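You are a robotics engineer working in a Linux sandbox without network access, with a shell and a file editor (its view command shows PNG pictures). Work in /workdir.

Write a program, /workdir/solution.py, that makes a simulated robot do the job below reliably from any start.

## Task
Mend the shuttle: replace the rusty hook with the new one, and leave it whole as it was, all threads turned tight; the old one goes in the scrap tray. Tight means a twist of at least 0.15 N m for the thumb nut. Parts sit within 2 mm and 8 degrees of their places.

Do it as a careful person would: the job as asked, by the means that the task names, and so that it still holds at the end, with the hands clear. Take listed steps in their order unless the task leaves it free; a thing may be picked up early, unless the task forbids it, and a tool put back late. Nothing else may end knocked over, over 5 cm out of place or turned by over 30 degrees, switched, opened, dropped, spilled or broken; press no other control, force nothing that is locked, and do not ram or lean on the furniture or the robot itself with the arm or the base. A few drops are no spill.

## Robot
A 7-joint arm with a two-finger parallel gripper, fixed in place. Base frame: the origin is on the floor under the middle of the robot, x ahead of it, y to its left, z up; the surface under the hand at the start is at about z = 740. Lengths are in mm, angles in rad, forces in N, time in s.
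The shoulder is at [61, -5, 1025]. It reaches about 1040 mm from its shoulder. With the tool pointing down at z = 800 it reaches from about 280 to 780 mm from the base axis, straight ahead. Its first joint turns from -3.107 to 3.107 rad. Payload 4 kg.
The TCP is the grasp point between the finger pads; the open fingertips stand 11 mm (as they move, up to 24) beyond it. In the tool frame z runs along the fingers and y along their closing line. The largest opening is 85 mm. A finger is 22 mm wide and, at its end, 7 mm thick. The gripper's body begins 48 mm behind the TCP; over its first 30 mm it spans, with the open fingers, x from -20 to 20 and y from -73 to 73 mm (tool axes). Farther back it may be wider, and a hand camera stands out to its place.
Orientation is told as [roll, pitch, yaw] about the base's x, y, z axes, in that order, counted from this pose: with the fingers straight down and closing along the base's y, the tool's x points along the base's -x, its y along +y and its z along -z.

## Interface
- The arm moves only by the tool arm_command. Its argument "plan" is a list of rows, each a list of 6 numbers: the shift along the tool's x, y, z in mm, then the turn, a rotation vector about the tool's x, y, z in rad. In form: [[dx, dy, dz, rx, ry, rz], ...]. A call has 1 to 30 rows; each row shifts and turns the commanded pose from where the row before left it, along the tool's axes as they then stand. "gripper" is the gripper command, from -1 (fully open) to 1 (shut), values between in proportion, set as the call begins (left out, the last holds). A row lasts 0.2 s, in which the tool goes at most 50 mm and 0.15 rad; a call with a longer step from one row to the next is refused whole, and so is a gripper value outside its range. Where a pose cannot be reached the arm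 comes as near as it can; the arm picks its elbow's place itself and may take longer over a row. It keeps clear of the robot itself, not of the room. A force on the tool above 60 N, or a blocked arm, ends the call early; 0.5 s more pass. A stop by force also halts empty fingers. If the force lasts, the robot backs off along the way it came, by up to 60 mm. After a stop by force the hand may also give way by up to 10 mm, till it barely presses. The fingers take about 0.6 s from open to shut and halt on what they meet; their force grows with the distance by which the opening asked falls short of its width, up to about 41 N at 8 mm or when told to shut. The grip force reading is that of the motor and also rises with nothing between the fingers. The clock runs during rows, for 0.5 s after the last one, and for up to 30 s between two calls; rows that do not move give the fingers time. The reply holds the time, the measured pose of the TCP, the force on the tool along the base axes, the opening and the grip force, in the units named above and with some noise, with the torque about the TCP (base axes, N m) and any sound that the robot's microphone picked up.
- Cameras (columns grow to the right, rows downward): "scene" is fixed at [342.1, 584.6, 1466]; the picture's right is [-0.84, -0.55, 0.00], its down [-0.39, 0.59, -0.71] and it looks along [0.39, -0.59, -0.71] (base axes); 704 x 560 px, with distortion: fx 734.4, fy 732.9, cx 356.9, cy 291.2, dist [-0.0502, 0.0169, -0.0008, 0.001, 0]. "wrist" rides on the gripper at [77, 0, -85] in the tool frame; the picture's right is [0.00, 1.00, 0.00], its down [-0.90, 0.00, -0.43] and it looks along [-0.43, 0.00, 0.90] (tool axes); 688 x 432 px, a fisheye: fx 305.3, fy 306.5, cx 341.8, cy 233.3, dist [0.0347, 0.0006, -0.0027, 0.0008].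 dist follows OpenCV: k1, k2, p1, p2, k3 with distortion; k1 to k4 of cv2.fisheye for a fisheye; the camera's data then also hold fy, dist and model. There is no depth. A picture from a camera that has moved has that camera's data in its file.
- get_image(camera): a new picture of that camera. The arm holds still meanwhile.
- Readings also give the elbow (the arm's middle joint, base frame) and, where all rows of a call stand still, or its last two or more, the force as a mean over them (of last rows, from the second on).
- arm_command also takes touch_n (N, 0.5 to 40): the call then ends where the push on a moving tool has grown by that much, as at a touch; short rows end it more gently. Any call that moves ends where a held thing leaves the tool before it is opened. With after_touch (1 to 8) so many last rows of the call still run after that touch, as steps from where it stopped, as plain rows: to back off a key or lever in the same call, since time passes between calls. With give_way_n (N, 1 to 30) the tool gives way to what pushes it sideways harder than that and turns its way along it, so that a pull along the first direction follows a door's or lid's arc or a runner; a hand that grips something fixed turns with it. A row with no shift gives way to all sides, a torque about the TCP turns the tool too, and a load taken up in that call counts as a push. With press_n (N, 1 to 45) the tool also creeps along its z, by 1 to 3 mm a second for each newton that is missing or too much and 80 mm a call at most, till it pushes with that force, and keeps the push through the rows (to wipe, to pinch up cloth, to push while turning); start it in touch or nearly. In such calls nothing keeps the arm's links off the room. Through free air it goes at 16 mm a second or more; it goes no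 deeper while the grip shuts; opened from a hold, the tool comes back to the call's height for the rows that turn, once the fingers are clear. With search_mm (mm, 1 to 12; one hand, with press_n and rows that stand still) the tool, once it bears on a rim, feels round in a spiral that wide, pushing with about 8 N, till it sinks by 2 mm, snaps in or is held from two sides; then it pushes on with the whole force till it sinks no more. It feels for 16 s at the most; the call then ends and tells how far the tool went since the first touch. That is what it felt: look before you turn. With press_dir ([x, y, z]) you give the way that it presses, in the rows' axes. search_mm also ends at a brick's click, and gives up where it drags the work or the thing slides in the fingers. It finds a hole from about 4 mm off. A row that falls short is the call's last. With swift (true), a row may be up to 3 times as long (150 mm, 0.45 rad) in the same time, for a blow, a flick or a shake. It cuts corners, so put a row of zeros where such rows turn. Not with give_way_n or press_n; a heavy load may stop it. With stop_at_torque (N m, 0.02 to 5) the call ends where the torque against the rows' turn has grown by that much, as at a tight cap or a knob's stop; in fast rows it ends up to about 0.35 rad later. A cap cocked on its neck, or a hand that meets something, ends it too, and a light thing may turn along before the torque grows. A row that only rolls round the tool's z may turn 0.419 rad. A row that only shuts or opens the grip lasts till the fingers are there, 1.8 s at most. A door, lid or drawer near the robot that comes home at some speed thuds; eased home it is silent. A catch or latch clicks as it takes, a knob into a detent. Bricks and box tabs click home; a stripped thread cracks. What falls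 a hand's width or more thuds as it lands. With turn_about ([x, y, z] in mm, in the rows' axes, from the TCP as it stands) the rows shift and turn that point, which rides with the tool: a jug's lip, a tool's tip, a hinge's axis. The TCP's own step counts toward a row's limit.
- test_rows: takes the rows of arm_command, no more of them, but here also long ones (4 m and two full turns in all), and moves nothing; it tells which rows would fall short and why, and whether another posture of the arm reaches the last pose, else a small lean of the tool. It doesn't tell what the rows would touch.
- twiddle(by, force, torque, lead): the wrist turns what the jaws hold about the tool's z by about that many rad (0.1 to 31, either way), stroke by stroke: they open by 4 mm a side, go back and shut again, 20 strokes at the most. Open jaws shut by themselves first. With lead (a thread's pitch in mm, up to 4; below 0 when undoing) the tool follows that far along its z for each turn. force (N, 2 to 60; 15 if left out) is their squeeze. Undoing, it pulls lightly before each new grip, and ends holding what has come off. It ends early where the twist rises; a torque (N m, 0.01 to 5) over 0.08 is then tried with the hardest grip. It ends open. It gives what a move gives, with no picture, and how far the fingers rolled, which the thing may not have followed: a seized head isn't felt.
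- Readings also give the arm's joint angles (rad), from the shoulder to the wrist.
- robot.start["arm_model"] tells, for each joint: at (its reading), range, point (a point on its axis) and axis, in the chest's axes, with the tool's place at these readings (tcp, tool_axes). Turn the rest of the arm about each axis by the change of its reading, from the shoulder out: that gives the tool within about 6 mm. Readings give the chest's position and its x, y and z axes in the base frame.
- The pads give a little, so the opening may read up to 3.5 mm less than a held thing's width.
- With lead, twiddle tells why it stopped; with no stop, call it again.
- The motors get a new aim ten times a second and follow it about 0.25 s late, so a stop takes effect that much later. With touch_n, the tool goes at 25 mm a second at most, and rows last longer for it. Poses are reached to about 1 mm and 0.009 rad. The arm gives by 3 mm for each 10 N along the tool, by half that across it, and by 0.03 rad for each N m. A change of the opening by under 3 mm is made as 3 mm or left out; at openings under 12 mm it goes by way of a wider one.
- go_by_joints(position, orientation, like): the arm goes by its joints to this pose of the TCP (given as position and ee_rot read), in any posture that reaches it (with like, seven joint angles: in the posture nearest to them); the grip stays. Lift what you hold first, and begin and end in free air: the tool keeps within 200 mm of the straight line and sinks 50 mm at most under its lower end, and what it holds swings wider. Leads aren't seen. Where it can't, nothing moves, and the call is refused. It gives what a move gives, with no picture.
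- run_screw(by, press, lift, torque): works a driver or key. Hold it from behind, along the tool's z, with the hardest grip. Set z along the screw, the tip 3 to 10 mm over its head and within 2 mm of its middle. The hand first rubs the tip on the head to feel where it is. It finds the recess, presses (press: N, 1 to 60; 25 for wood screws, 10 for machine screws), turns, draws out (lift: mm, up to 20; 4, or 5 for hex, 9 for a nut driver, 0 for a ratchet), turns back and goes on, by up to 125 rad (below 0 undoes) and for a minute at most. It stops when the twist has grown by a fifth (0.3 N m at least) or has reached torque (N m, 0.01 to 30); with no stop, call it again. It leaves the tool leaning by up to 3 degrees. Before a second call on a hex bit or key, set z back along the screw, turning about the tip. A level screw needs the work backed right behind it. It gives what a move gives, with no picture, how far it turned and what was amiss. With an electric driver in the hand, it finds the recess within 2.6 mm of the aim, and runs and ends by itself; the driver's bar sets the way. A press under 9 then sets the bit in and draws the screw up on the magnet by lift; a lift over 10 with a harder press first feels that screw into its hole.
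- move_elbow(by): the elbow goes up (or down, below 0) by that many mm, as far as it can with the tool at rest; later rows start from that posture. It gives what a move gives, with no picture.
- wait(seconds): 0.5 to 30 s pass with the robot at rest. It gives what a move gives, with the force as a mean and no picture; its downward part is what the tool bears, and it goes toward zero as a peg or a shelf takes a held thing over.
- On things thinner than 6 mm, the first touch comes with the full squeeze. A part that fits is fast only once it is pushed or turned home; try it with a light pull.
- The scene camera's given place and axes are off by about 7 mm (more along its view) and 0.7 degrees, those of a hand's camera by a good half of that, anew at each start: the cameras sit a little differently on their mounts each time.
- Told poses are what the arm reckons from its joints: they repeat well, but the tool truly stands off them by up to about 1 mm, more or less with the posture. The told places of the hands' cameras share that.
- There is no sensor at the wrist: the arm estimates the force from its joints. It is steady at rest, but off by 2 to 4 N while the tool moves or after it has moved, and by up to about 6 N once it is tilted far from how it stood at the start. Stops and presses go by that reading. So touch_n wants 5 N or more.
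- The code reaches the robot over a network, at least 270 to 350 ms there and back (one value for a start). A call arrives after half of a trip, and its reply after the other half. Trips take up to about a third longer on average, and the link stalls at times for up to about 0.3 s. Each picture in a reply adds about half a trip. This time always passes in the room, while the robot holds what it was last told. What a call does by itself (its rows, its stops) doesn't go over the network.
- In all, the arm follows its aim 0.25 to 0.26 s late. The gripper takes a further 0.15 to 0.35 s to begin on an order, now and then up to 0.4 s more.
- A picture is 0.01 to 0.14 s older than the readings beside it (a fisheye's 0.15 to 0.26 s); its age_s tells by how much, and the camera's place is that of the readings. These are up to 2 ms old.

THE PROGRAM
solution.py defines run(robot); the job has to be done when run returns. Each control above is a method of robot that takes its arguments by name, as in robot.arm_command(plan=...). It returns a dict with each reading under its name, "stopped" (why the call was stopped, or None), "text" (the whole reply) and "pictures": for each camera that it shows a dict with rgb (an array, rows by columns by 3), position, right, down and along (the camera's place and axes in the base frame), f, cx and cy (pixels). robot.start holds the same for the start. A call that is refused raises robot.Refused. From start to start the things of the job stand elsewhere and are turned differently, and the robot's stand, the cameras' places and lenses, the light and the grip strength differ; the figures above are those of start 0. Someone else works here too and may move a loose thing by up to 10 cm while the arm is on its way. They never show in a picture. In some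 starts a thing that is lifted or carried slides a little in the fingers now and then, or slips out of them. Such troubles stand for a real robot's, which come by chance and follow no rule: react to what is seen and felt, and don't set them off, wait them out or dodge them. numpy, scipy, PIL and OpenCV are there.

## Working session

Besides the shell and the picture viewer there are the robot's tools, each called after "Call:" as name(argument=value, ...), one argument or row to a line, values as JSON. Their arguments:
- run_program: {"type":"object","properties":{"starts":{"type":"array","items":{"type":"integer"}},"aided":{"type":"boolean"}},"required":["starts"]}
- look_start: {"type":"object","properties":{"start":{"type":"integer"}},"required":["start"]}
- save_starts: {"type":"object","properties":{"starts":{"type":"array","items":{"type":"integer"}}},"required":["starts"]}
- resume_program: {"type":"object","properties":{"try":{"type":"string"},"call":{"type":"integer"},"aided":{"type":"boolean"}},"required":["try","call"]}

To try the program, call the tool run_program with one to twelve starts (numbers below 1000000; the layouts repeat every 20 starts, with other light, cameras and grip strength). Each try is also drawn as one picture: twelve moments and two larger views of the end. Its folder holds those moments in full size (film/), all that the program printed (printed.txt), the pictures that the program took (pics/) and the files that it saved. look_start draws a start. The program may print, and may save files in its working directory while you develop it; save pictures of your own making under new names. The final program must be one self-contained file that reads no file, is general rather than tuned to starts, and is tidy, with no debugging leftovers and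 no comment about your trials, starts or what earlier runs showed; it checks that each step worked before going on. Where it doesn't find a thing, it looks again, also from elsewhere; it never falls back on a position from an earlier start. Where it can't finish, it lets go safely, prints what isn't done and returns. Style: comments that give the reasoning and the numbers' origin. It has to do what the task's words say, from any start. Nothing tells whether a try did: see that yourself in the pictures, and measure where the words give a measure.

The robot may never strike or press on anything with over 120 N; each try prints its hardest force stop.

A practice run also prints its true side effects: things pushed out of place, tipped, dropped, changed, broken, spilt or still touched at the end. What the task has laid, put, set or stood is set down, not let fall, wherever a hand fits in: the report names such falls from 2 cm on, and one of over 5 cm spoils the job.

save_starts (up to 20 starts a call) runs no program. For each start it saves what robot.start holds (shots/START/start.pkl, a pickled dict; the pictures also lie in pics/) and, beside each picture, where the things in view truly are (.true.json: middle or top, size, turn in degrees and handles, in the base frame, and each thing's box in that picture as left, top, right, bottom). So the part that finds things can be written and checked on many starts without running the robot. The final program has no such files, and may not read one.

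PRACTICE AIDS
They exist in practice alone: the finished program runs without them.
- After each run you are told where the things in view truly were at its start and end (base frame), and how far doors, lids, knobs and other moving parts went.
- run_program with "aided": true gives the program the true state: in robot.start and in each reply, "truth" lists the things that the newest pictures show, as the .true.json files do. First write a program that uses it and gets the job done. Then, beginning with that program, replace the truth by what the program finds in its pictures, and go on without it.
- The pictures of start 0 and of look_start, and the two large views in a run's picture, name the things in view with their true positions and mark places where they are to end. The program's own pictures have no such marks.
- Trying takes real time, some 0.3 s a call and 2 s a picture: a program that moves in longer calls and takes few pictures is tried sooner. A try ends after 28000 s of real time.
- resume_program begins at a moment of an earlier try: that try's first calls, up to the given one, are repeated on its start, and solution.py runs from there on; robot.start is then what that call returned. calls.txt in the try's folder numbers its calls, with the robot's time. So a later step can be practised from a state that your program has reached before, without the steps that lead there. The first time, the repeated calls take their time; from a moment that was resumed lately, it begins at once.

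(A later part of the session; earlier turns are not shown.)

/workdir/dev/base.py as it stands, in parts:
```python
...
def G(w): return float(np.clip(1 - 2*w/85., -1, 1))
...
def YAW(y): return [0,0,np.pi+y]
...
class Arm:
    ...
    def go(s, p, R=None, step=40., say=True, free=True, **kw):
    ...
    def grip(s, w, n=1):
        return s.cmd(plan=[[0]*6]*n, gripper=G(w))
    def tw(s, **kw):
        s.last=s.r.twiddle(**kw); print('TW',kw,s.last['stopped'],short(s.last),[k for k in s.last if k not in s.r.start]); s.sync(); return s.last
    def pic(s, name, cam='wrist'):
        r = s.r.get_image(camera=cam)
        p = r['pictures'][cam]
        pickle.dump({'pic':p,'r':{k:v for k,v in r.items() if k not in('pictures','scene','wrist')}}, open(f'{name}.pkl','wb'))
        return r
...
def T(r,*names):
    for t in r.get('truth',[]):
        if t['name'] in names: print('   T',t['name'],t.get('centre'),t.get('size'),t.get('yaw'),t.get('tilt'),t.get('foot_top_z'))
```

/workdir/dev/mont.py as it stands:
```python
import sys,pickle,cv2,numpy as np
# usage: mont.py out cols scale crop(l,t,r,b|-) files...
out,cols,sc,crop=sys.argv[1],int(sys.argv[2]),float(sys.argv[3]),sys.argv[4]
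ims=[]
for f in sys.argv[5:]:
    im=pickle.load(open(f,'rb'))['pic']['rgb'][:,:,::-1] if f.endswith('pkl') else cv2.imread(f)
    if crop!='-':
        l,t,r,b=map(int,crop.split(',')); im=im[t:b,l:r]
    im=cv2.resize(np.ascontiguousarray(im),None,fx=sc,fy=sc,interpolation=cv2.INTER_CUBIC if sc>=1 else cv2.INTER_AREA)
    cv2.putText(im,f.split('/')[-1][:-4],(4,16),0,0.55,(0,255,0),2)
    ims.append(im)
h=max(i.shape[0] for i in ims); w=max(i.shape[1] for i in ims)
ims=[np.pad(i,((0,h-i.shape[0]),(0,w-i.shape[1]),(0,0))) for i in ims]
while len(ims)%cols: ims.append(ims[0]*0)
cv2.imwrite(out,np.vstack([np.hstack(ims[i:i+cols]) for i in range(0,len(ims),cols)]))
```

View /workdir/pics/a.png

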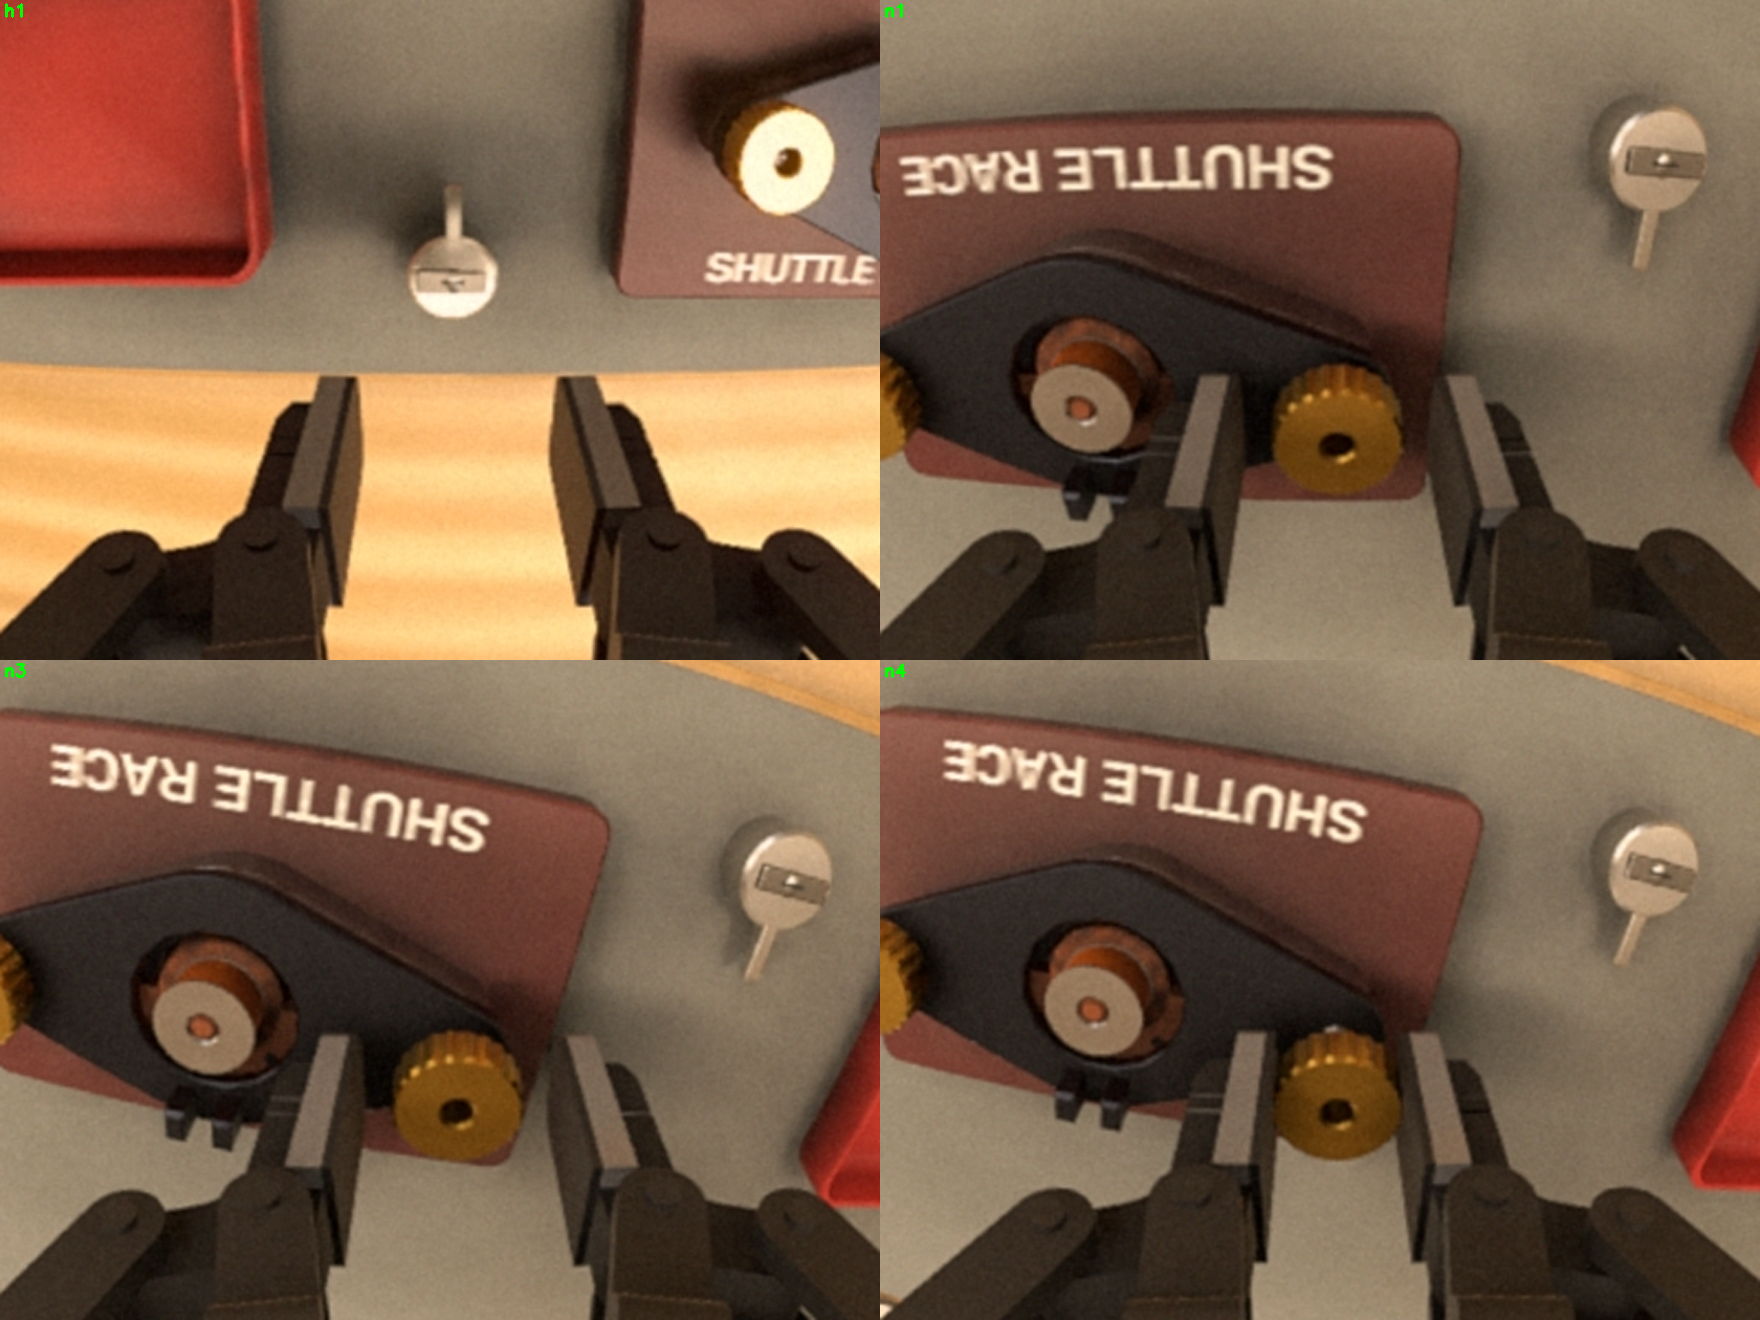

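```bash
cd /workdir; cat >> dev/base.py <<'EOF'
def unwind(a, yaw=0.0, p=None):
    """roll to a yaw, the way that keeps joint 7 in range"""
    q7=a.last['joint angles'][6]
    now=a.last['ee_rot'][2]
    d=(np.pi+yaw-now+np.pi)%(2*np.pi)-np.pi
    if abs(q7+d)>3.0: d-=np.sign(q7+d)*2*np.pi
    print('unwind',q7,d)
    p=a.p.copy() if p is None else p
    a.go(p,[0,0,now+d/2]); a.go(p,YAW(yaw))
def park(a,x,y,z,w,up=850):
    a.go([x,y,up]); a.go([x,y,z+8]); a.go([x,y,z-4],step=2,touch_n=6); a.grip(w); a.go([x,y,up])
EOF
cat dev/base.py > solution.py; cat >> solution.py <<'EOF'
def run(robot):
    a = Arm(robot); x,y=608,-45
    print(robot.start['text'])
    a.go([x,y+50,850],a.R); unwind(a)
    T(a.pic('n1'),'thumb nut')
    park(a,x+15,y+120,780,36); T(a.pic('n2'),'thumb nut')
    a.go([x,y-50,850]); a.go([x,y-50,817],step=10)
    for i in range(5):
        r=a.tw(by=-31,force=15,lead=-0.8,**({'torque':0.6} if i==0 else {})); print(r['joint angles'])
        if r['stopped']: break
    a.go([x,y-50,850],a.R); unwind(a)
    park(a,x+55,y+120,780,36); T(a.pic('n3'),'thumb nut')
    a.go([x,y,850]); a.pic('c0')
    a.go([x-60,y,830]); a.pic('c1')
    a.go([x,y,850]); a.go([x,y,850],YAW(np.pi/2),gripper=G(70)); a.pic('c2')
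    a.go([x,y,807.5],step=10); a.pic('c3')
    a.grip(50); a.pic('c4')
    a.go([x,y,812],step=1); a.go([x,y,850],step=10); T(a.pic('c5'),'race cover','shuttle race','shuttle bobbin')
EOF
```

```text
(no output)
```

Call:
resume_program(
  try="runs/006_start1",
  call=21,
  aided=true,
)

```text
start 1: the program ran to its end; ended at 496 s after 38 calls; force stops 0; side effects: none; picture: runs/007_start1/film.png
truly, at the start (base frame, mm): new hook middle [604.0, -195.0, 770.0], turned -90.0 degrees; race cover middle [608.0, -45.0, 792.0], turned -90.0 degrees; bobbin holder middle [615.0, -45.0, 793.0], turned -90.0 degrees; thumb nut middle [608.0, 5.0, 797.0], turned -90.0 degrees; thumb nut middle [608.0, -95.0, 797.0], turned -90.0 degrees; rusty hook middle [612.0, -45.0, 788.0], turned -90.0 degrees; scrap top [610.0, 180.0, 757.0], turned -90.0 degrees; shuttle race middle [608.0, -45.0, 776.0], turned -90.0 degrees; shuttle repair board middle [670.0, -45.0, 750.0], turned -90.0 degrees; scrap tray middle [610.0, 180.0, 764.0], turned -90.0 degrees
truly, at the end (base frame, mm): new hook middle [604.0, -195.0, 770.0], turned -90.0 degrees; shuttle bobbin middle [608.0, -45.0, 791.0], turned -90.0 degrees; race cover middle [608.0, -45.0, 792.0], turned -90.0 degrees; bobbin holder middle [570.0, 75.0, 761.0], turned -90.0 degrees; thumb nut middle [623.0, 75.0, 760.0], turned 86.0 degrees; thumb nut middle [662.0, 75.0, 760.0], turned -91.0 degrees; rusty hook middle [612.0, -45.0, 788.0], turned -90.0 degrees; scrap top [610.0, 180.0, 757.0], turned -90.0 degrees; shuttle race middle [608.0, -45.0, 776.0], turned -90.0 degrees; shuttle repair board middle [670.0, -45.0, 750.0], turned -90.0 degrees; scrap tray middle [610.0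, 180.0, 764.0], turned -90.0 degrees; shuttle leaflet middle [936.0, -64.0, 873.0], turned -89.0 degrees
: 30.0
GO [663  75 776] {'touch_n': 6} stopped in row 7: the force on the tool changed by as much as was asked; the commanded pose now lies on the row's line, as far along as the tool got t: 475.7 | p: [662.8, 74.9, 782.4] | r: [-0.002, 0.0, 3.14] | F: [-1.5, -0.4, 1.1] | M: [0.04, -0.29, 0.11] | w: 23.9 | gf: 30.0 | stopped in row 7: the force on the tool changed by as much as was asked; the commanded pose now lies on the row's line, as far along as the tool got
CMD {'gripper': 0.15294117647058825} None t: 476.9 | p: [662.8, 74.9, 782.4] | r: [-0.002, 0.0, 3.14] | F: [-1.3, -0.4, 0.8] | M: [0.05, -0.29, 0.11] | w: 35.9 | gf: 0.1
GO [663  75 850] {} None t: 478.1 | p: [662.8, 75.4, 850.8] | r: [-0.002, 0.002, 3.14] | F: [0.0, -1.4, 1.4] | M: [0.24, -0.07, 0.02] | w: 35.9 | gf: 0.0
   T thumb nut [623.0, 75.0, 760.0] [24.0, 24.0, 14.0] 86.0 0 [753.0, 767.0]
   T thumb nut [662.0, 75.0, 760.0] [24.0, 24.0, 14.0] -91.0 0 [753.0, 767.0]
GO [608 -45 850] {} None t: 480.2 | p: [608.1, -45.1, 849.6] | r: [-0.002, 0.0, -3.135] | F: [-1.2, -0.5, -0.5] | M: [0.17, -0.06, -0.02] | w: 35.9 | gf: 0.1
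GO [548 -45 830] {} None t: 482.0 | p: [548.5, -45.1, 830.8] | r: [0.0, 0.003, -3.136] | F: [-0.4, 0.5, 0.9] | M: [0.12, -0.09, -0.01] | w: 35.9 | gf: 0.1
GO [608 -45 850] {} None t: 483.7 | p: [608.6, -45.4, 850.1] | r: [0.003, -0.005, 3.139] | F: [-2.7, -0.2, 0.4] | M: [0.0, -0.37, -0.01] | w: 35.9 | gf: 0.0
GO [608 -45 850] {'gripper': -0.6470588235294117} None t: 486.9 | p: [608.5, -45.2, 850.1] | r: [0.0, 0.0, -1.571] | F: [-1.0, -0.3, 0.6] | M: [0.05, -0.2, -0.06] | w: 69.9 | gf: 0.0
GO [608.  -45.  807.5] {} None t: 489.2 | p: [608.0, -44.9, 807.1] | r: [-0.002, -0.002, -1.574] | F: [-1.0, 0.4, 0.9] | M: [-0.04, -0.28, 0.02] | w: 69.9 | gf: 0.0
CMD {'gripper': -0.17647058823529416} None t: 491.2 | p: [610.1, -45.1, 810.9] | r: [0.004, -0.001, -1.574] | F: [-0.9, 1.0, 4.5] | M: [-0.16, -0.32, 0.02] | w: 50.4 | gf: 1.2
GO [608 -45 812] {} None t: 493.5 | p: [610.0, -45.2, 811.2] | r: [0.002, 0.0, -1.574] | F: [2.5, 0.9, -1.5] | M: [-0.15, -0.28, 0.04] | w: 50.4 | gf: 1.9
GO [608 -45 850] {} None t: 495.3 | p: [608.3, -45.1, 850.1] | r: [0.0, 0.0, -1.574] | F: [-0.7, 1.2, -0.2] | M: [-0.14, -0.18, -0.04] | w: 50.0 | gf: 0.0
   T shuttle bobbin [608.0, -45.0, 791.0] [20.0, 20.0, 12.0] -90.0 0 [785.0, 797.0]
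   T race cover [608.0, -45.0, 792.0] [122.0, 58.0, 15.0] -90.0 0 [785.0, 800.0]
   T shuttle race [608.0, -45.0, 776.0] [150.0, 100.0, 46.0] -90.0 0 [753.0, 799.0]
```

```bash
cd /workdir; R=$(ls -d runs/* | tail -1); echo $R; grep -v "^GO.*{} None" $R/printed.txt | cut -c1-330;  python3 dev/mont.py pics/a.png 3 1.65 140,80,540,380 $R/n1.pkl $R/n3.pkl $R/c0.pkl $R/c1.pkl $R/c2.pkl $R/c3.pkl $R/c4.pkl $R/c5.pkl
```

```text
runs/007_start1
taken
unwind 2.831 -3.3285926535897925
   T thumb nut [607.0, 5.0, 830.0] [24.0, 24.0, 14.0] 87.0 0 [823.0, 838.0]
   T thumb nut [608.0, -95.0, 797.0] [24.0, 24.0, 14.0] -90.0 0 [790.0, 804.0]
GO [623  75 776] {'touch_n': 6} stopped in row 6: the force on the tool changed by as much as was asked; the commanded pose now lies on the row's line, as far along as the tool got t: 242.7 | p: [623.4, 75.2, 779.3] | r: [-0.002, 0.0, -3.14] | F: [-1.5, 0.0, 2.1] | M: [0.07, -0.26, -0.05] | w: 23.9 | gf: 29.8 | stopped in row 6:
CMD {'gripper': 0.15294117647058825} None t: 244.1 | p: [623.5, 75.2, 779.3] | r: [-0.002, 0.0, -3.14] | F: [-1.2, 0.0, 1.9] | M: [0.04, -0.24, -0.05] | w: 35.7 | gf: 0.0
   T thumb nut [623.0, 75.0, 760.0] [24.0, 24.0, 14.0] 86.0 0 [753.0, 767.0]
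   T thumb nut [608.0, -95.0, 797.0] [24.0, 24.0, 14.0] -90.0 0 [790.0, 804.0]
TW {'by': -31, 'force': 15, 'lead': -0.8, 'torque': 0.6} None t: 326.4 | p: [607.9, -95.2, 820.0] | r: [-0.001, -0.009, 0.0] | F: [-1.3, -0.9, 0.0] | M: [0.11, -0.28, 0.01] | w: 35.9 | gf: 0.0 | fingers rolled: -15.708 | strokes: 6 ['mean force', 'fingers rolled', 'strokes']
[-0.564, 0.944, -0.761, 1.395, 0.693, 1.068, 2.82]
TW {'by': -31, 'force': 15, 'lead': -0.8} None t: 395.5 | p: [607.9, -95.4, 822.9] | r: [0.007, -0.011, 0.002] | F: [-0.1, -0.5, 0.6] | M: [0.01, 0.0, -0.01] | w: 35.9 | gf: 0.1 | fingers rolled: -12.566 | strokes: 5 ['mean force', 'fingers rolled', 'strokes']
[-0.571, 0.942, -0.768, 1.393, 0.686, 1.072, 2.831]
TW {'by': -31, 'force': 15, 'lead': -0.8} it has come off its thread and is still held t: 462.6 | p: [607.9, -95.4, 828.8] | r: [0.007, -0.009, 0.002] | F: [-0.9, -0.9, 0.0] | M: [0.16, -0.21, -0.17] | w: 23.9 | gf: 29.6 | fingers rolled: -12.566 | strokes: 5 | stopped: it has come off its thread and is still held ['fingers roll
[-0.572, 0.934, -0.773, 1.386, 0.679, 1.086, 2.838]
unwind 2.854 -3.143592653589793
GO [663  75 776] {'touch_n': 6} stopped in row 7: the force on the tool changed by as much as was asked; the commanded pose now lies on the row's line, as far along as the tool got t: 475.7 | p: [662.8, 74.9, 782.4] | r: [-0.002, 0.0, 3.14] | F: [-1.5, -0.4, 1.1] | M: [0.04, -0.29, 0.11] | w: 23.9 | gf: 30.0 | stopped in row 7: 
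CMD {'gripper': 0.15294117647058825} None t: 476.9 | p: [662.8, 74.9, 782.4] | r: [-0.002, 0.0, 3.14] | F: [-1.3, -0.4, 0.8] | M: [0.05, -0.29, 0.11] | w: 35.9 | gf: 0.1
   T thumb nut [623.0, 75.0, 760.0] [24.0, 24.0, 14.0] 86.0 0 [753.0, 767.0]
   T thumb nut [662.0, 75.0, 760.0] [24.0, 24.0, 14.0] -91.0 0 [753.0, 767.0]
GO [608 -45 850] {'gripper': -0.6470588235294117} None t: 486.9 | p: [608.5, -45.2, 850.1] | r: [0.0, 0.0, -1.571] | F: [-1.0, -0.3, 0.6] | M: [0.05, -0.2, -0.06] | w: 69.9 | gf: 0.0
CMD {'gripper': -0.17647058823529416} None t: 491.2 | p: [610.1, -45.1, 810.9] | r: [0.004, -0.001, -1.574] | F: [-0.9, 1.0, 4.5] | M: [-0.16, -0.32, 0.02] | w: 50.4 | gf: 1.2
   T shuttle bobbin [608.0, -45.0, 791.0] [20.0, 20.0, 12.0] -90.0 0 [785.0, 797.0]
   T race cover [608.0, -45.0, 792.0] [122.0, 58.0, 15.0] -90.0 0 [785.0, 800.0]
   T shuttle race [608.0, -45.0, 776.0] [150.0, 100.0, 46.0] -90.0 0 [753.0, 799.0]
```

View /workdir/pics/a.png

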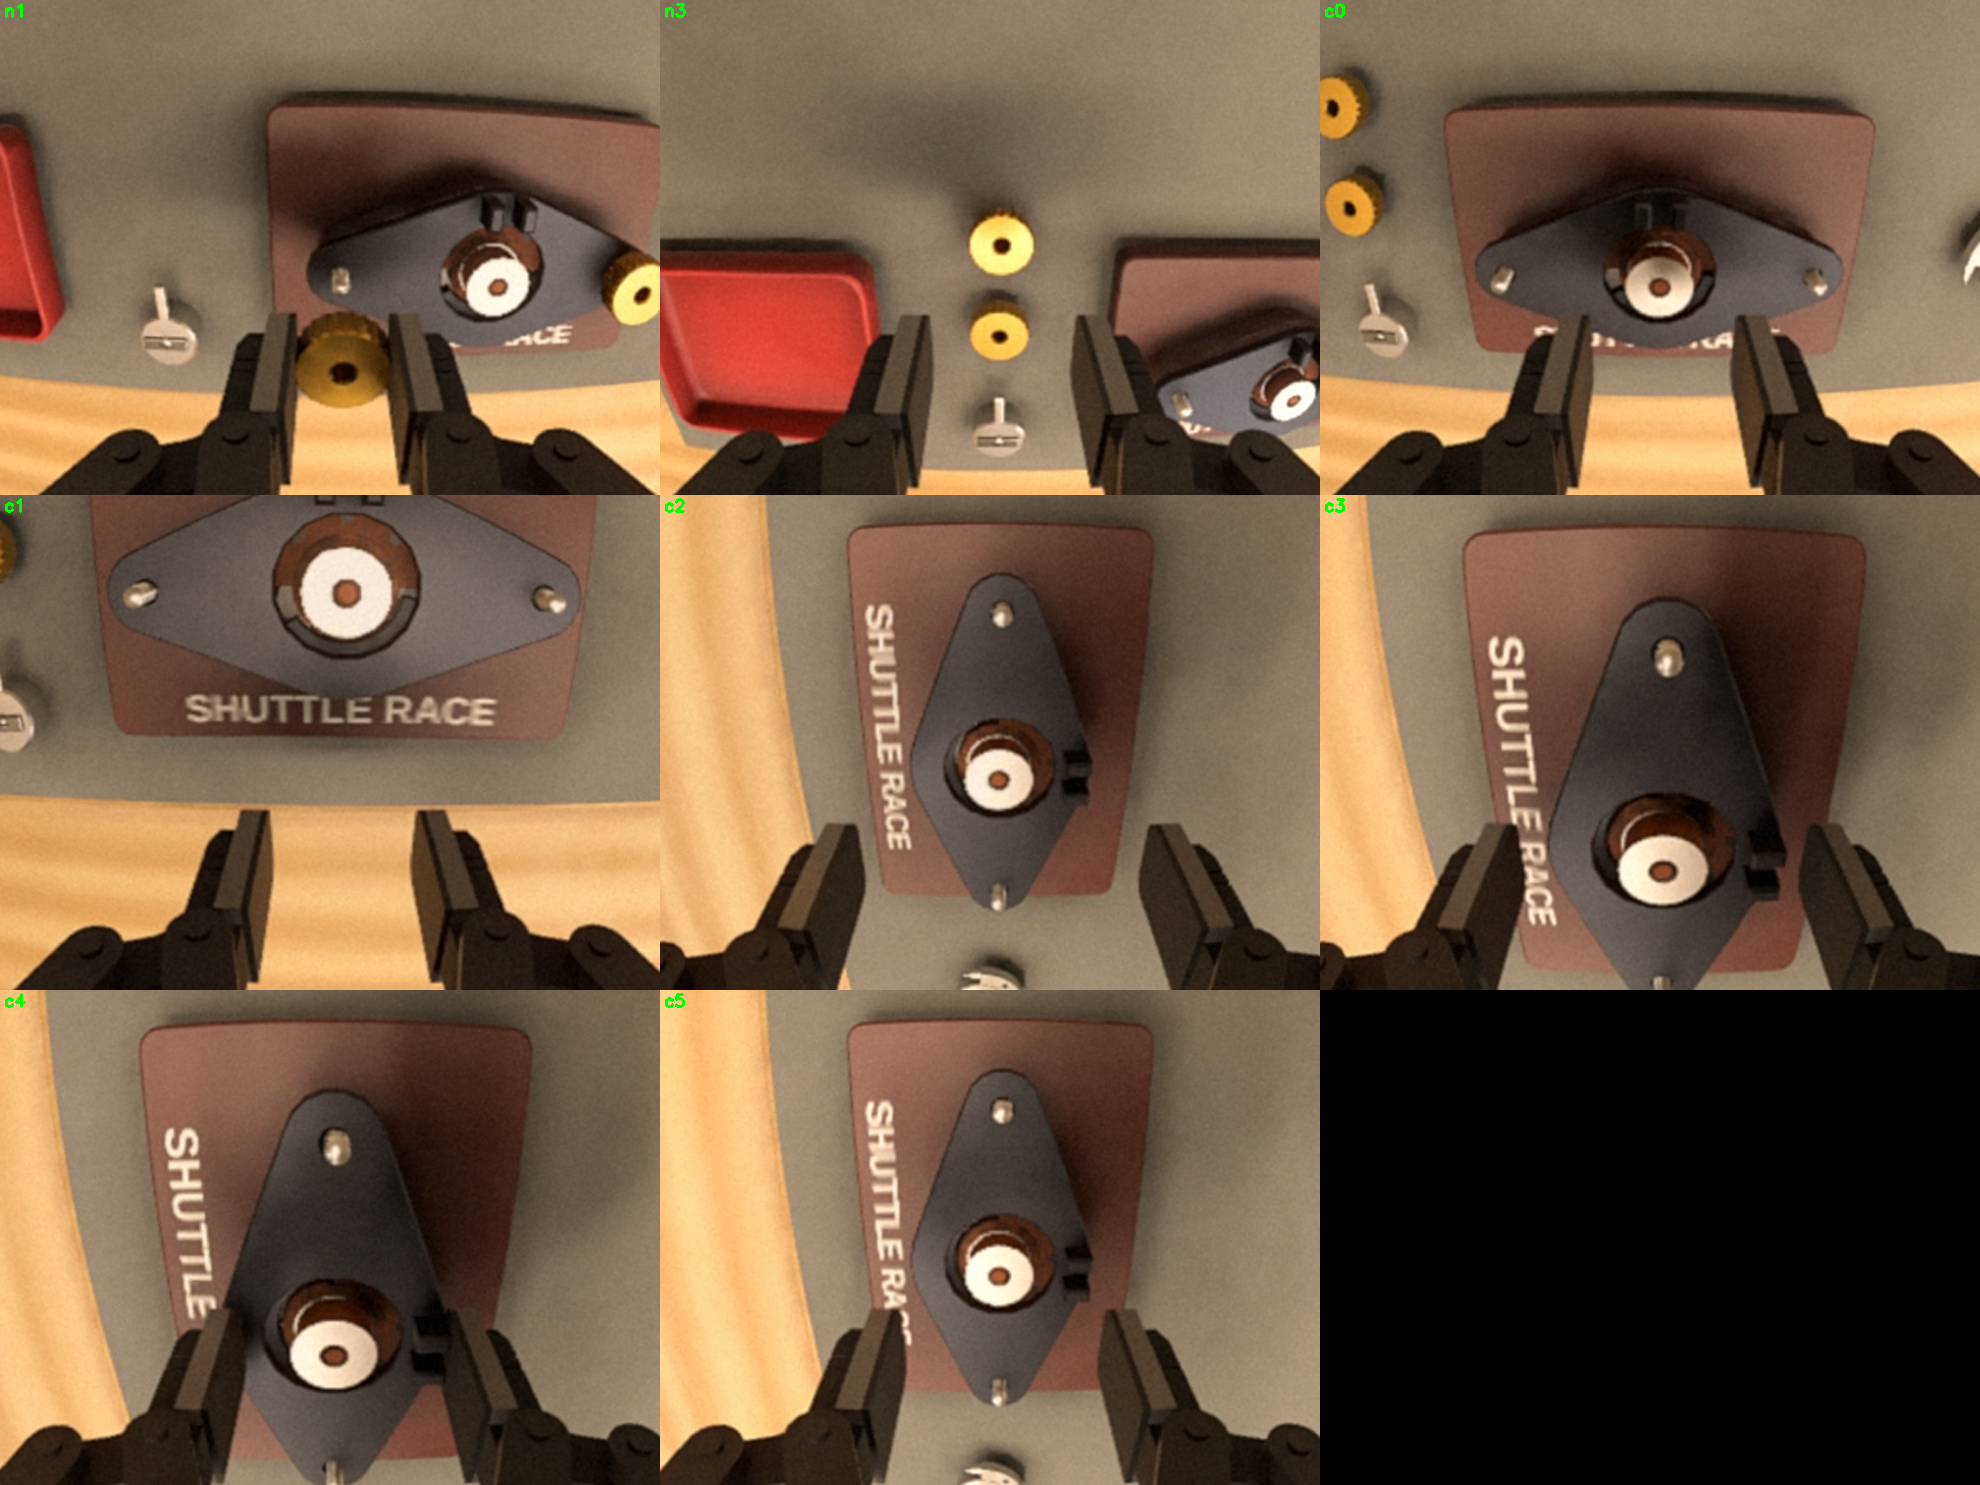

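```bash
cd /workdir; tail -3 runs/007_start1/calls.txt; cat dev/base.py > solution.py; cat >> solution.py <<'EOF'
def run(robot):
    a = Arm(robot); x,y=608,-45
    a.go([x+23,y,850],Y,gripper=G(26)); a.pic('c0')
    a.go([x+23,y,815.8],step=10); a.grip(0); a.pic('c1')
    a.go([x+23,y,820],step=1);  T(a.pic('c2'),'race cover'); a.go([x+23,y,850],step=10); T(a.pic('c3'),'race cover','shuttle race','shuttle bobbin')
    robot.wait(seconds=5); T(a.pic('c4'),'race cover')
    park(a,x+23+100,y,783.5,26); T(a.pic('c5'),'race cover')
    a.go([x,y,850]); a.pic('r0')
    a.go([x-60,y,835],gripper=G(32)); a.pic('r1')
    a.go([x,y,835]); a.go([x,y,812.5],step=10); a.grip(12); a.pic('r2')
    a.go([x,y,835],step=5); T(a.pic('r3'),'shuttle bobbin','rusty hook')
    park(a,x-55,y-110,780.5,32); T(a.pic('r4'),'shuttle bobbin')
    a.go([x,y,850]); a.pic('r5')
    a.go([x-60,y,835],gripper=G(16)); a.pic('r6')
    a.go([x,y,835]); a.go([x,y,811],step=10); a.grip(0); a.pic('r7')
    a.go([x,y,835],step=5); T(a.pic('r8'),'rusty hook')
    park(a,x+2,y+225,789,16); T(a.pic('r9'),'rusty hook')
    a.go([x,y,850]); a.pic('s0')
    a.go([x-60,y,835]); a.pic('s1')
    a.go([x-60,y-150,815]); a.pic('s2')
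    a.go([x-8,y-150,815]); a.pic('s3')
EOF
```

```text
57 493.5 s arm_command
58 495.3 s arm_command
59 495.6 s get_image
```

Call:
resume_program(
  try="runs/007_start1",
  call=59,
  aided=true,
)

```text
start 1: the program ran to its end; ended at 570 s after 57 calls; force stops 0; side effects: none; picture: runs/008_start1/film.png
truly, at the start (base frame, mm): new hook middle [604.0, -195.0, 770.0], turned -90.0 degrees; race cover middle [608.0, -45.0, 792.0], turned -90.0 degrees; bobbin holder middle [615.0, -45.0, 793.0], turned -90.0 degrees; thumb nut middle [608.0, 5.0, 797.0], turned -90.0 degrees; thumb nut middle [608.0, -95.0, 797.0], turned -90.0 degrees; rusty hook middle [612.0, -45.0, 788.0], turned -90.0 degrees; scrap top [610.0, 180.0, 757.0], turned -90.0 degrees; shuttle race middle [608.0, -45.0, 776.0], turned -90.0 degrees; shuttle repair board middle [670.0, -45.0, 750.0], turned -90.0 degrees; scrap tray middle [610.0, 180.0, 764.0], turned -90.0 degrees
truly, at the end (base frame, mm): new hook middle [604.0, -195.0, 770.0], turned -90.0 degrees; shuttle bobbin middle [566.0, -209.0, 759.0], turned -86.0 degrees; race cover middle [709.0, -45.0, 760.0], turned -90.0 degrees; bobbin holder middle [570.0, 75.0, 761.0], turned -90.0 degrees; thumb nut middle [623.0, 75.0, 760.0], turned 86.0 degrees; thumb nut middle [662.0, 75.0, 760.0], turned -91.0 degrees; rusty hook middle [612.0, 180.0, 766.0], turned -91.0 degrees; scrap top [610.0, 180.0, 757.0], turned -90.0 degrees; shuttle race middle [608.0, -45.0, 776.0], turned -90.0 degrees; shuttle repair board middle [670.0, -45.0, 750.0], turned -90.0 degrees; shuttle leaflet middle [936.0, -64.0, 873.0], turned -89.0 degrees; scrap tray middle [610.0, 180.0, 764.0], turned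 -90.0 degrees
835] {} None t: 547.5 | p: [608.6, -44.7, 835.3] | r: [0.0, -0.004, 3.141] | F: [-1.3, -0.9, 0.9] | M: [0.1, -0.22, 0.05] | w: 16.4 | gf: 0.1
GO [608 -45 811] {} None t: 548.9 | p: [607.7, -45.3, 810.9] | r: [0.0, -0.002, 3.141] | F: [-1.0, -0.4, 2.0] | M: [0.02, -0.24, 0.18] | w: 16.4 | gf: 0.1
CMD {'gripper': 1.0} None t: 550.4 | p: [608.3, -44.7, 811.2] | r: [0.0, 0.0, 3.142] | F: [-0.4, -1.4, 1.1] | M: [0.18, -0.16, 0.17] | w: 5.2 | gf: 27.6
GO [608 -45 835] {} None t: 552.7 | p: [607.9, -45.0, 834.8] | r: [0.0, -0.002, 3.142] | F: [-1.6, 1.1, -0.8] | M: [-0.16, -0.28, -0.04] | w: 5.2 | gf: 28.3
   T rusty hook [611.0, -45.0, 811.0] [43.0, 35.0, 17.0] -91.0 0 [803.0, 820.0]
GO [610 180 850] {} None t: 555.2 | p: [609.1, 179.7, 849.2] | r: [0.004, -0.003, 3.142] | F: [-1.6, -1.2, 0.4] | M: [0.1, -0.29, -0.05] | w: 5.2 | gf: 27.9
GO [610 180 797] {} None t: 556.5 | p: [609.9, 180.6, 797.2] | r: [0.0, 0.0, 3.142] | F: [-1.3, 0.4, 0.5] | M: [-0.13, -0.38, 0.05] | w: 5.2 | gf: 27.9
GO [610 180 785] {'touch_n': 6} stopped in row 7: the force on the tool changed by as much as was asked; the commanded pose now lies on the row's line, as far along as the tool got t: 558.6 | p: [609.5, 180.4, 789.3] | r: [0.0, -0.002, 3.142] | F: [-2.5, -0.7, 1.9] | M: [0.1, -0.47, 0.08] | w: 5.2 | gf: 28.1 | stopped in row 7: the force on the tool changed by as much as was asked; the commanded pose now lies on the row's line, as far along as the tool got
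CMD {'gripper': 0.6235294117647059} None t: 560.0 | p: [609.4, 180.4, 789.3] | r: [0.0, -0.002, 3.142] | F: [-2.6, -0.8, 1.7] | M: [0.11, -0.46, 0.1] | w: 16.0 | gf: 0.1
GO [610 180 850] {} None t: 561.3 | p: [609.3, 179.3, 850.0] | r: [-0.004, 0.003, 3.142] | F: [0.9, 1.1, -0.2] | M: [-0.02, -0.03, -0.04] | w: 16.0 | gf: 0.1
   T rusty hook [612.0, 180.0, 766.0] [43.0, 35.0, 17.0] -91.0 0 [757.0, 774.0]
GO [608 -45 850] {} None t: 563.8 | p: [607.8, -44.9, 850.6] | r: [-0.004, 0.003, -3.14] | F: [-1.0, 0.6, 0.6] | M: [-0.1, -0.06, 0.09] | w: 16.0 | gf: 0.1
GO [548 -45 835] {} None t: 565.5 | p: [548.2, -44.9, 834.7] | r: [0.0, 0.007, -3.14] | F: [-0.1, -0.4, 1.6] | M: [0.13, -0.08, 0.04] | w: 16.0 | gf: 0.1
GO [ 548 -195  815] {} None t: 567.7 | p: [548.9, -194.9, 815.4] | r: [-0.004, 0.003, -3.14] | F: [-1.3, -0.1, 1.2] | M: [-0.03, -0.33, -0.07] | w: 16.0 | gf: 0.0
GO [ 600 -195  815] {} None t: 569.4 | p: [601.0, -195.1, 815.7] | r: [0.005, -0.004, -3.142] | F: [-2.3, 0.0, 0.3] | M: [-0.02, -0.39, 0.01] | w: 16.0 | gf: 0.0
```

```bash
cd /workdir; R=$(ls -d runs/* | tail -1); echo $R; grep -v "^GO.*{} None" $R/printed.txt | sed 's/stopped in row[^|]*got//g' | cut -c1-230;  python3 dev/mont.py pics/a.png 4 1.65 190,80,490,380 $R/c[1345].pkl $R/r[0-9].pkl; python3 dev/mont.py pics/b.png 2 3 190,50,490,330 $R/s?.pkl
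```

```text
runs/008_start1
GO [631 -45 850] {'gripper': 0.388235294117647} None t: 499.0 | p: [631.1, -45.2, 849.8] | r: [0.0, -0.002, -3.137] | F: [-0.5, -1.3, 1.3] | M: [0.18, -0.15, 0.09] | w: 26.0 | gf: 0.1
CMD {'gripper': 1.0} None t: 502.6 | p: [630.6, -45.0, 815.6] | r: [0.0, -0.002, 3.142] | F: [-0.3, 0.5, 2.4] | M: [0.1, -0.17, 0.12] | w: 14.7 | gf: 30.1
   T race cover [609.0, -45.0, 797.0] [122.0, 58.0, 15.0] -90.0 0 [790.0, 805.0]
   T shuttle bobbin [608.0, -45.0, 791.0] [20.0, 20.0, 12.0] -90.0 0 [785.0, 797.0]
   T race cover [608.0, -45.0, 827.0] [122.0, 58.0, 15.0] -90.0 0 [820.0, 835.0]
   T shuttle race [608.0, -45.0, 776.0] [150.0, 100.0, 46.0] -90.0 0 [753.0, 799.0]
   T race cover [608.0, -45.0, 827.0] [122.0, 58.0, 15.0] -90.0 0 [819.0, 834.0]
GO [731.  -45.  779.5] {'touch_n': 6} None t: 518.5 | p: [731.6, -45.0, 783.7] | r: [0.0, 0.0, 3.142] | F: [-2.1, -1.7, 5.4] | M: [0.26, -0.14, 0.03] | w: 14.7 | gf: 29.6
CMD {'gripper': 0.388235294117647} None t: 520.4 | p: [731.6, -45.0, 783.7] | r: [0.0, 0.0, 3.142] | F: [-0.3, -1.7, 1.1] | M: [0.21, -0.19, 0.01] | w: 26.5 | gf: 0.1
   T race cover [709.0, -45.0, 760.0] [122.0, 58.0, 15.0] -90.0 0 [753.0, 768.0]
GO [548 -45 835] {'gripper': 0.24705882352941178} None t: 526.1 | p: [548.6, -45.2, 835.4] | r: [0.0, 0.0, 3.141] | F: [0.3, -0.2, 1.1] | M: [0.03, -0.06, -0.03] | w: 32.3 | gf: 0.0
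CMD {'gripper': 0.7176470588235294} None t: 531.2 | p: [607.8, -45.0, 812.2] | r: [0.0, 0.0, 3.142] | F: [-0.4, 0.5, 2.4] | M: [-0.15, -0.12, 0.12] | w: 20.4 | gf: 30.0
   T shuttle bobbin [608.0, -45.0, 814.0] [20.0, 20.0, 12.0] -90.0 0 [808.0, 820.0]
   T rusty hook [612.0, -45.0, 788.0] [43.0, 35.0, 17.0] -90.0 0 [779.0, 796.0]
GO [ 553.  -155.   776.5] {'touch_n': 6}  t: 539.1 | p: [553.2, -155.2, 780.1] | r: [0.0, 0.0, 3.141] | F: [0.0, 0.0, 2.5] | M: [0.06, 0.01, 0.13] | w: 20.4 | gf: 29.7 | 
CMD {'gripper': 0.24705882352941178} None t: 540.7 | p: [553.3, -155.2, 780.1] | r: [0.0, 0.0, 3.141] | F: [0.1, 0.0, 2.3] | M: [0.04, 0.01, 0.12] | w: 32.3 | gf: 0.0
   T shuttle bobbin [553.0, -155.0, 759.0] [20.0, 20.0, 12.0] -90.0 0 [753.0, 765.0]
GO [548 -45 835] {'gripper': 0.6235294117647059} None t: 545.8 | p: [547.6, -45.2, 835.0] | r: [0.0, 0.002, 3.141] | F: [-1.2, -0.8, 0.8] | M: [0.13, -0.39, 0.04] | w: 16.4 | gf: 0.0
CMD {'gripper': 1.0} None t: 550.4 | p: [608.3, -44.7, 811.2] | r: [0.0, 0.0, 3.142] | F: [-0.4, -1.4, 1.1] | M: [0.18, -0.16, 0.17] | w: 5.2 | gf: 27.6
   T rusty hook [611.0, -45.0, 811.0] [43.0, 35.0, 17.0] -91.0 0 [803.0, 820.0]
GO [610 180 785] {'touch_n': 6}  t: 558.6 | p: [609.5, 180.4, 789.3] | r: [0.0, -0.002, 3.142] | F: [-2.5, -0.7, 1.9] | M: [0.1, -0.47, 0.08] | w: 5.2 | gf: 28.1 | 
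CMD {'gripper': 0.6235294117647059} None t: 560.0 | p: [609.4, 180.4, 789.3] | r: [0.0, -0.002, 3.142] | F: [-2.6, -0.8, 1.7] | M: [0.11, -0.46, 0.1] | w: 16.0 | gf: 0.1
   T rusty hook [612.0, 180.0, 766.0] [43.0, 35.0, 17.0] -91.0 0 [757.0, 774.0]
```

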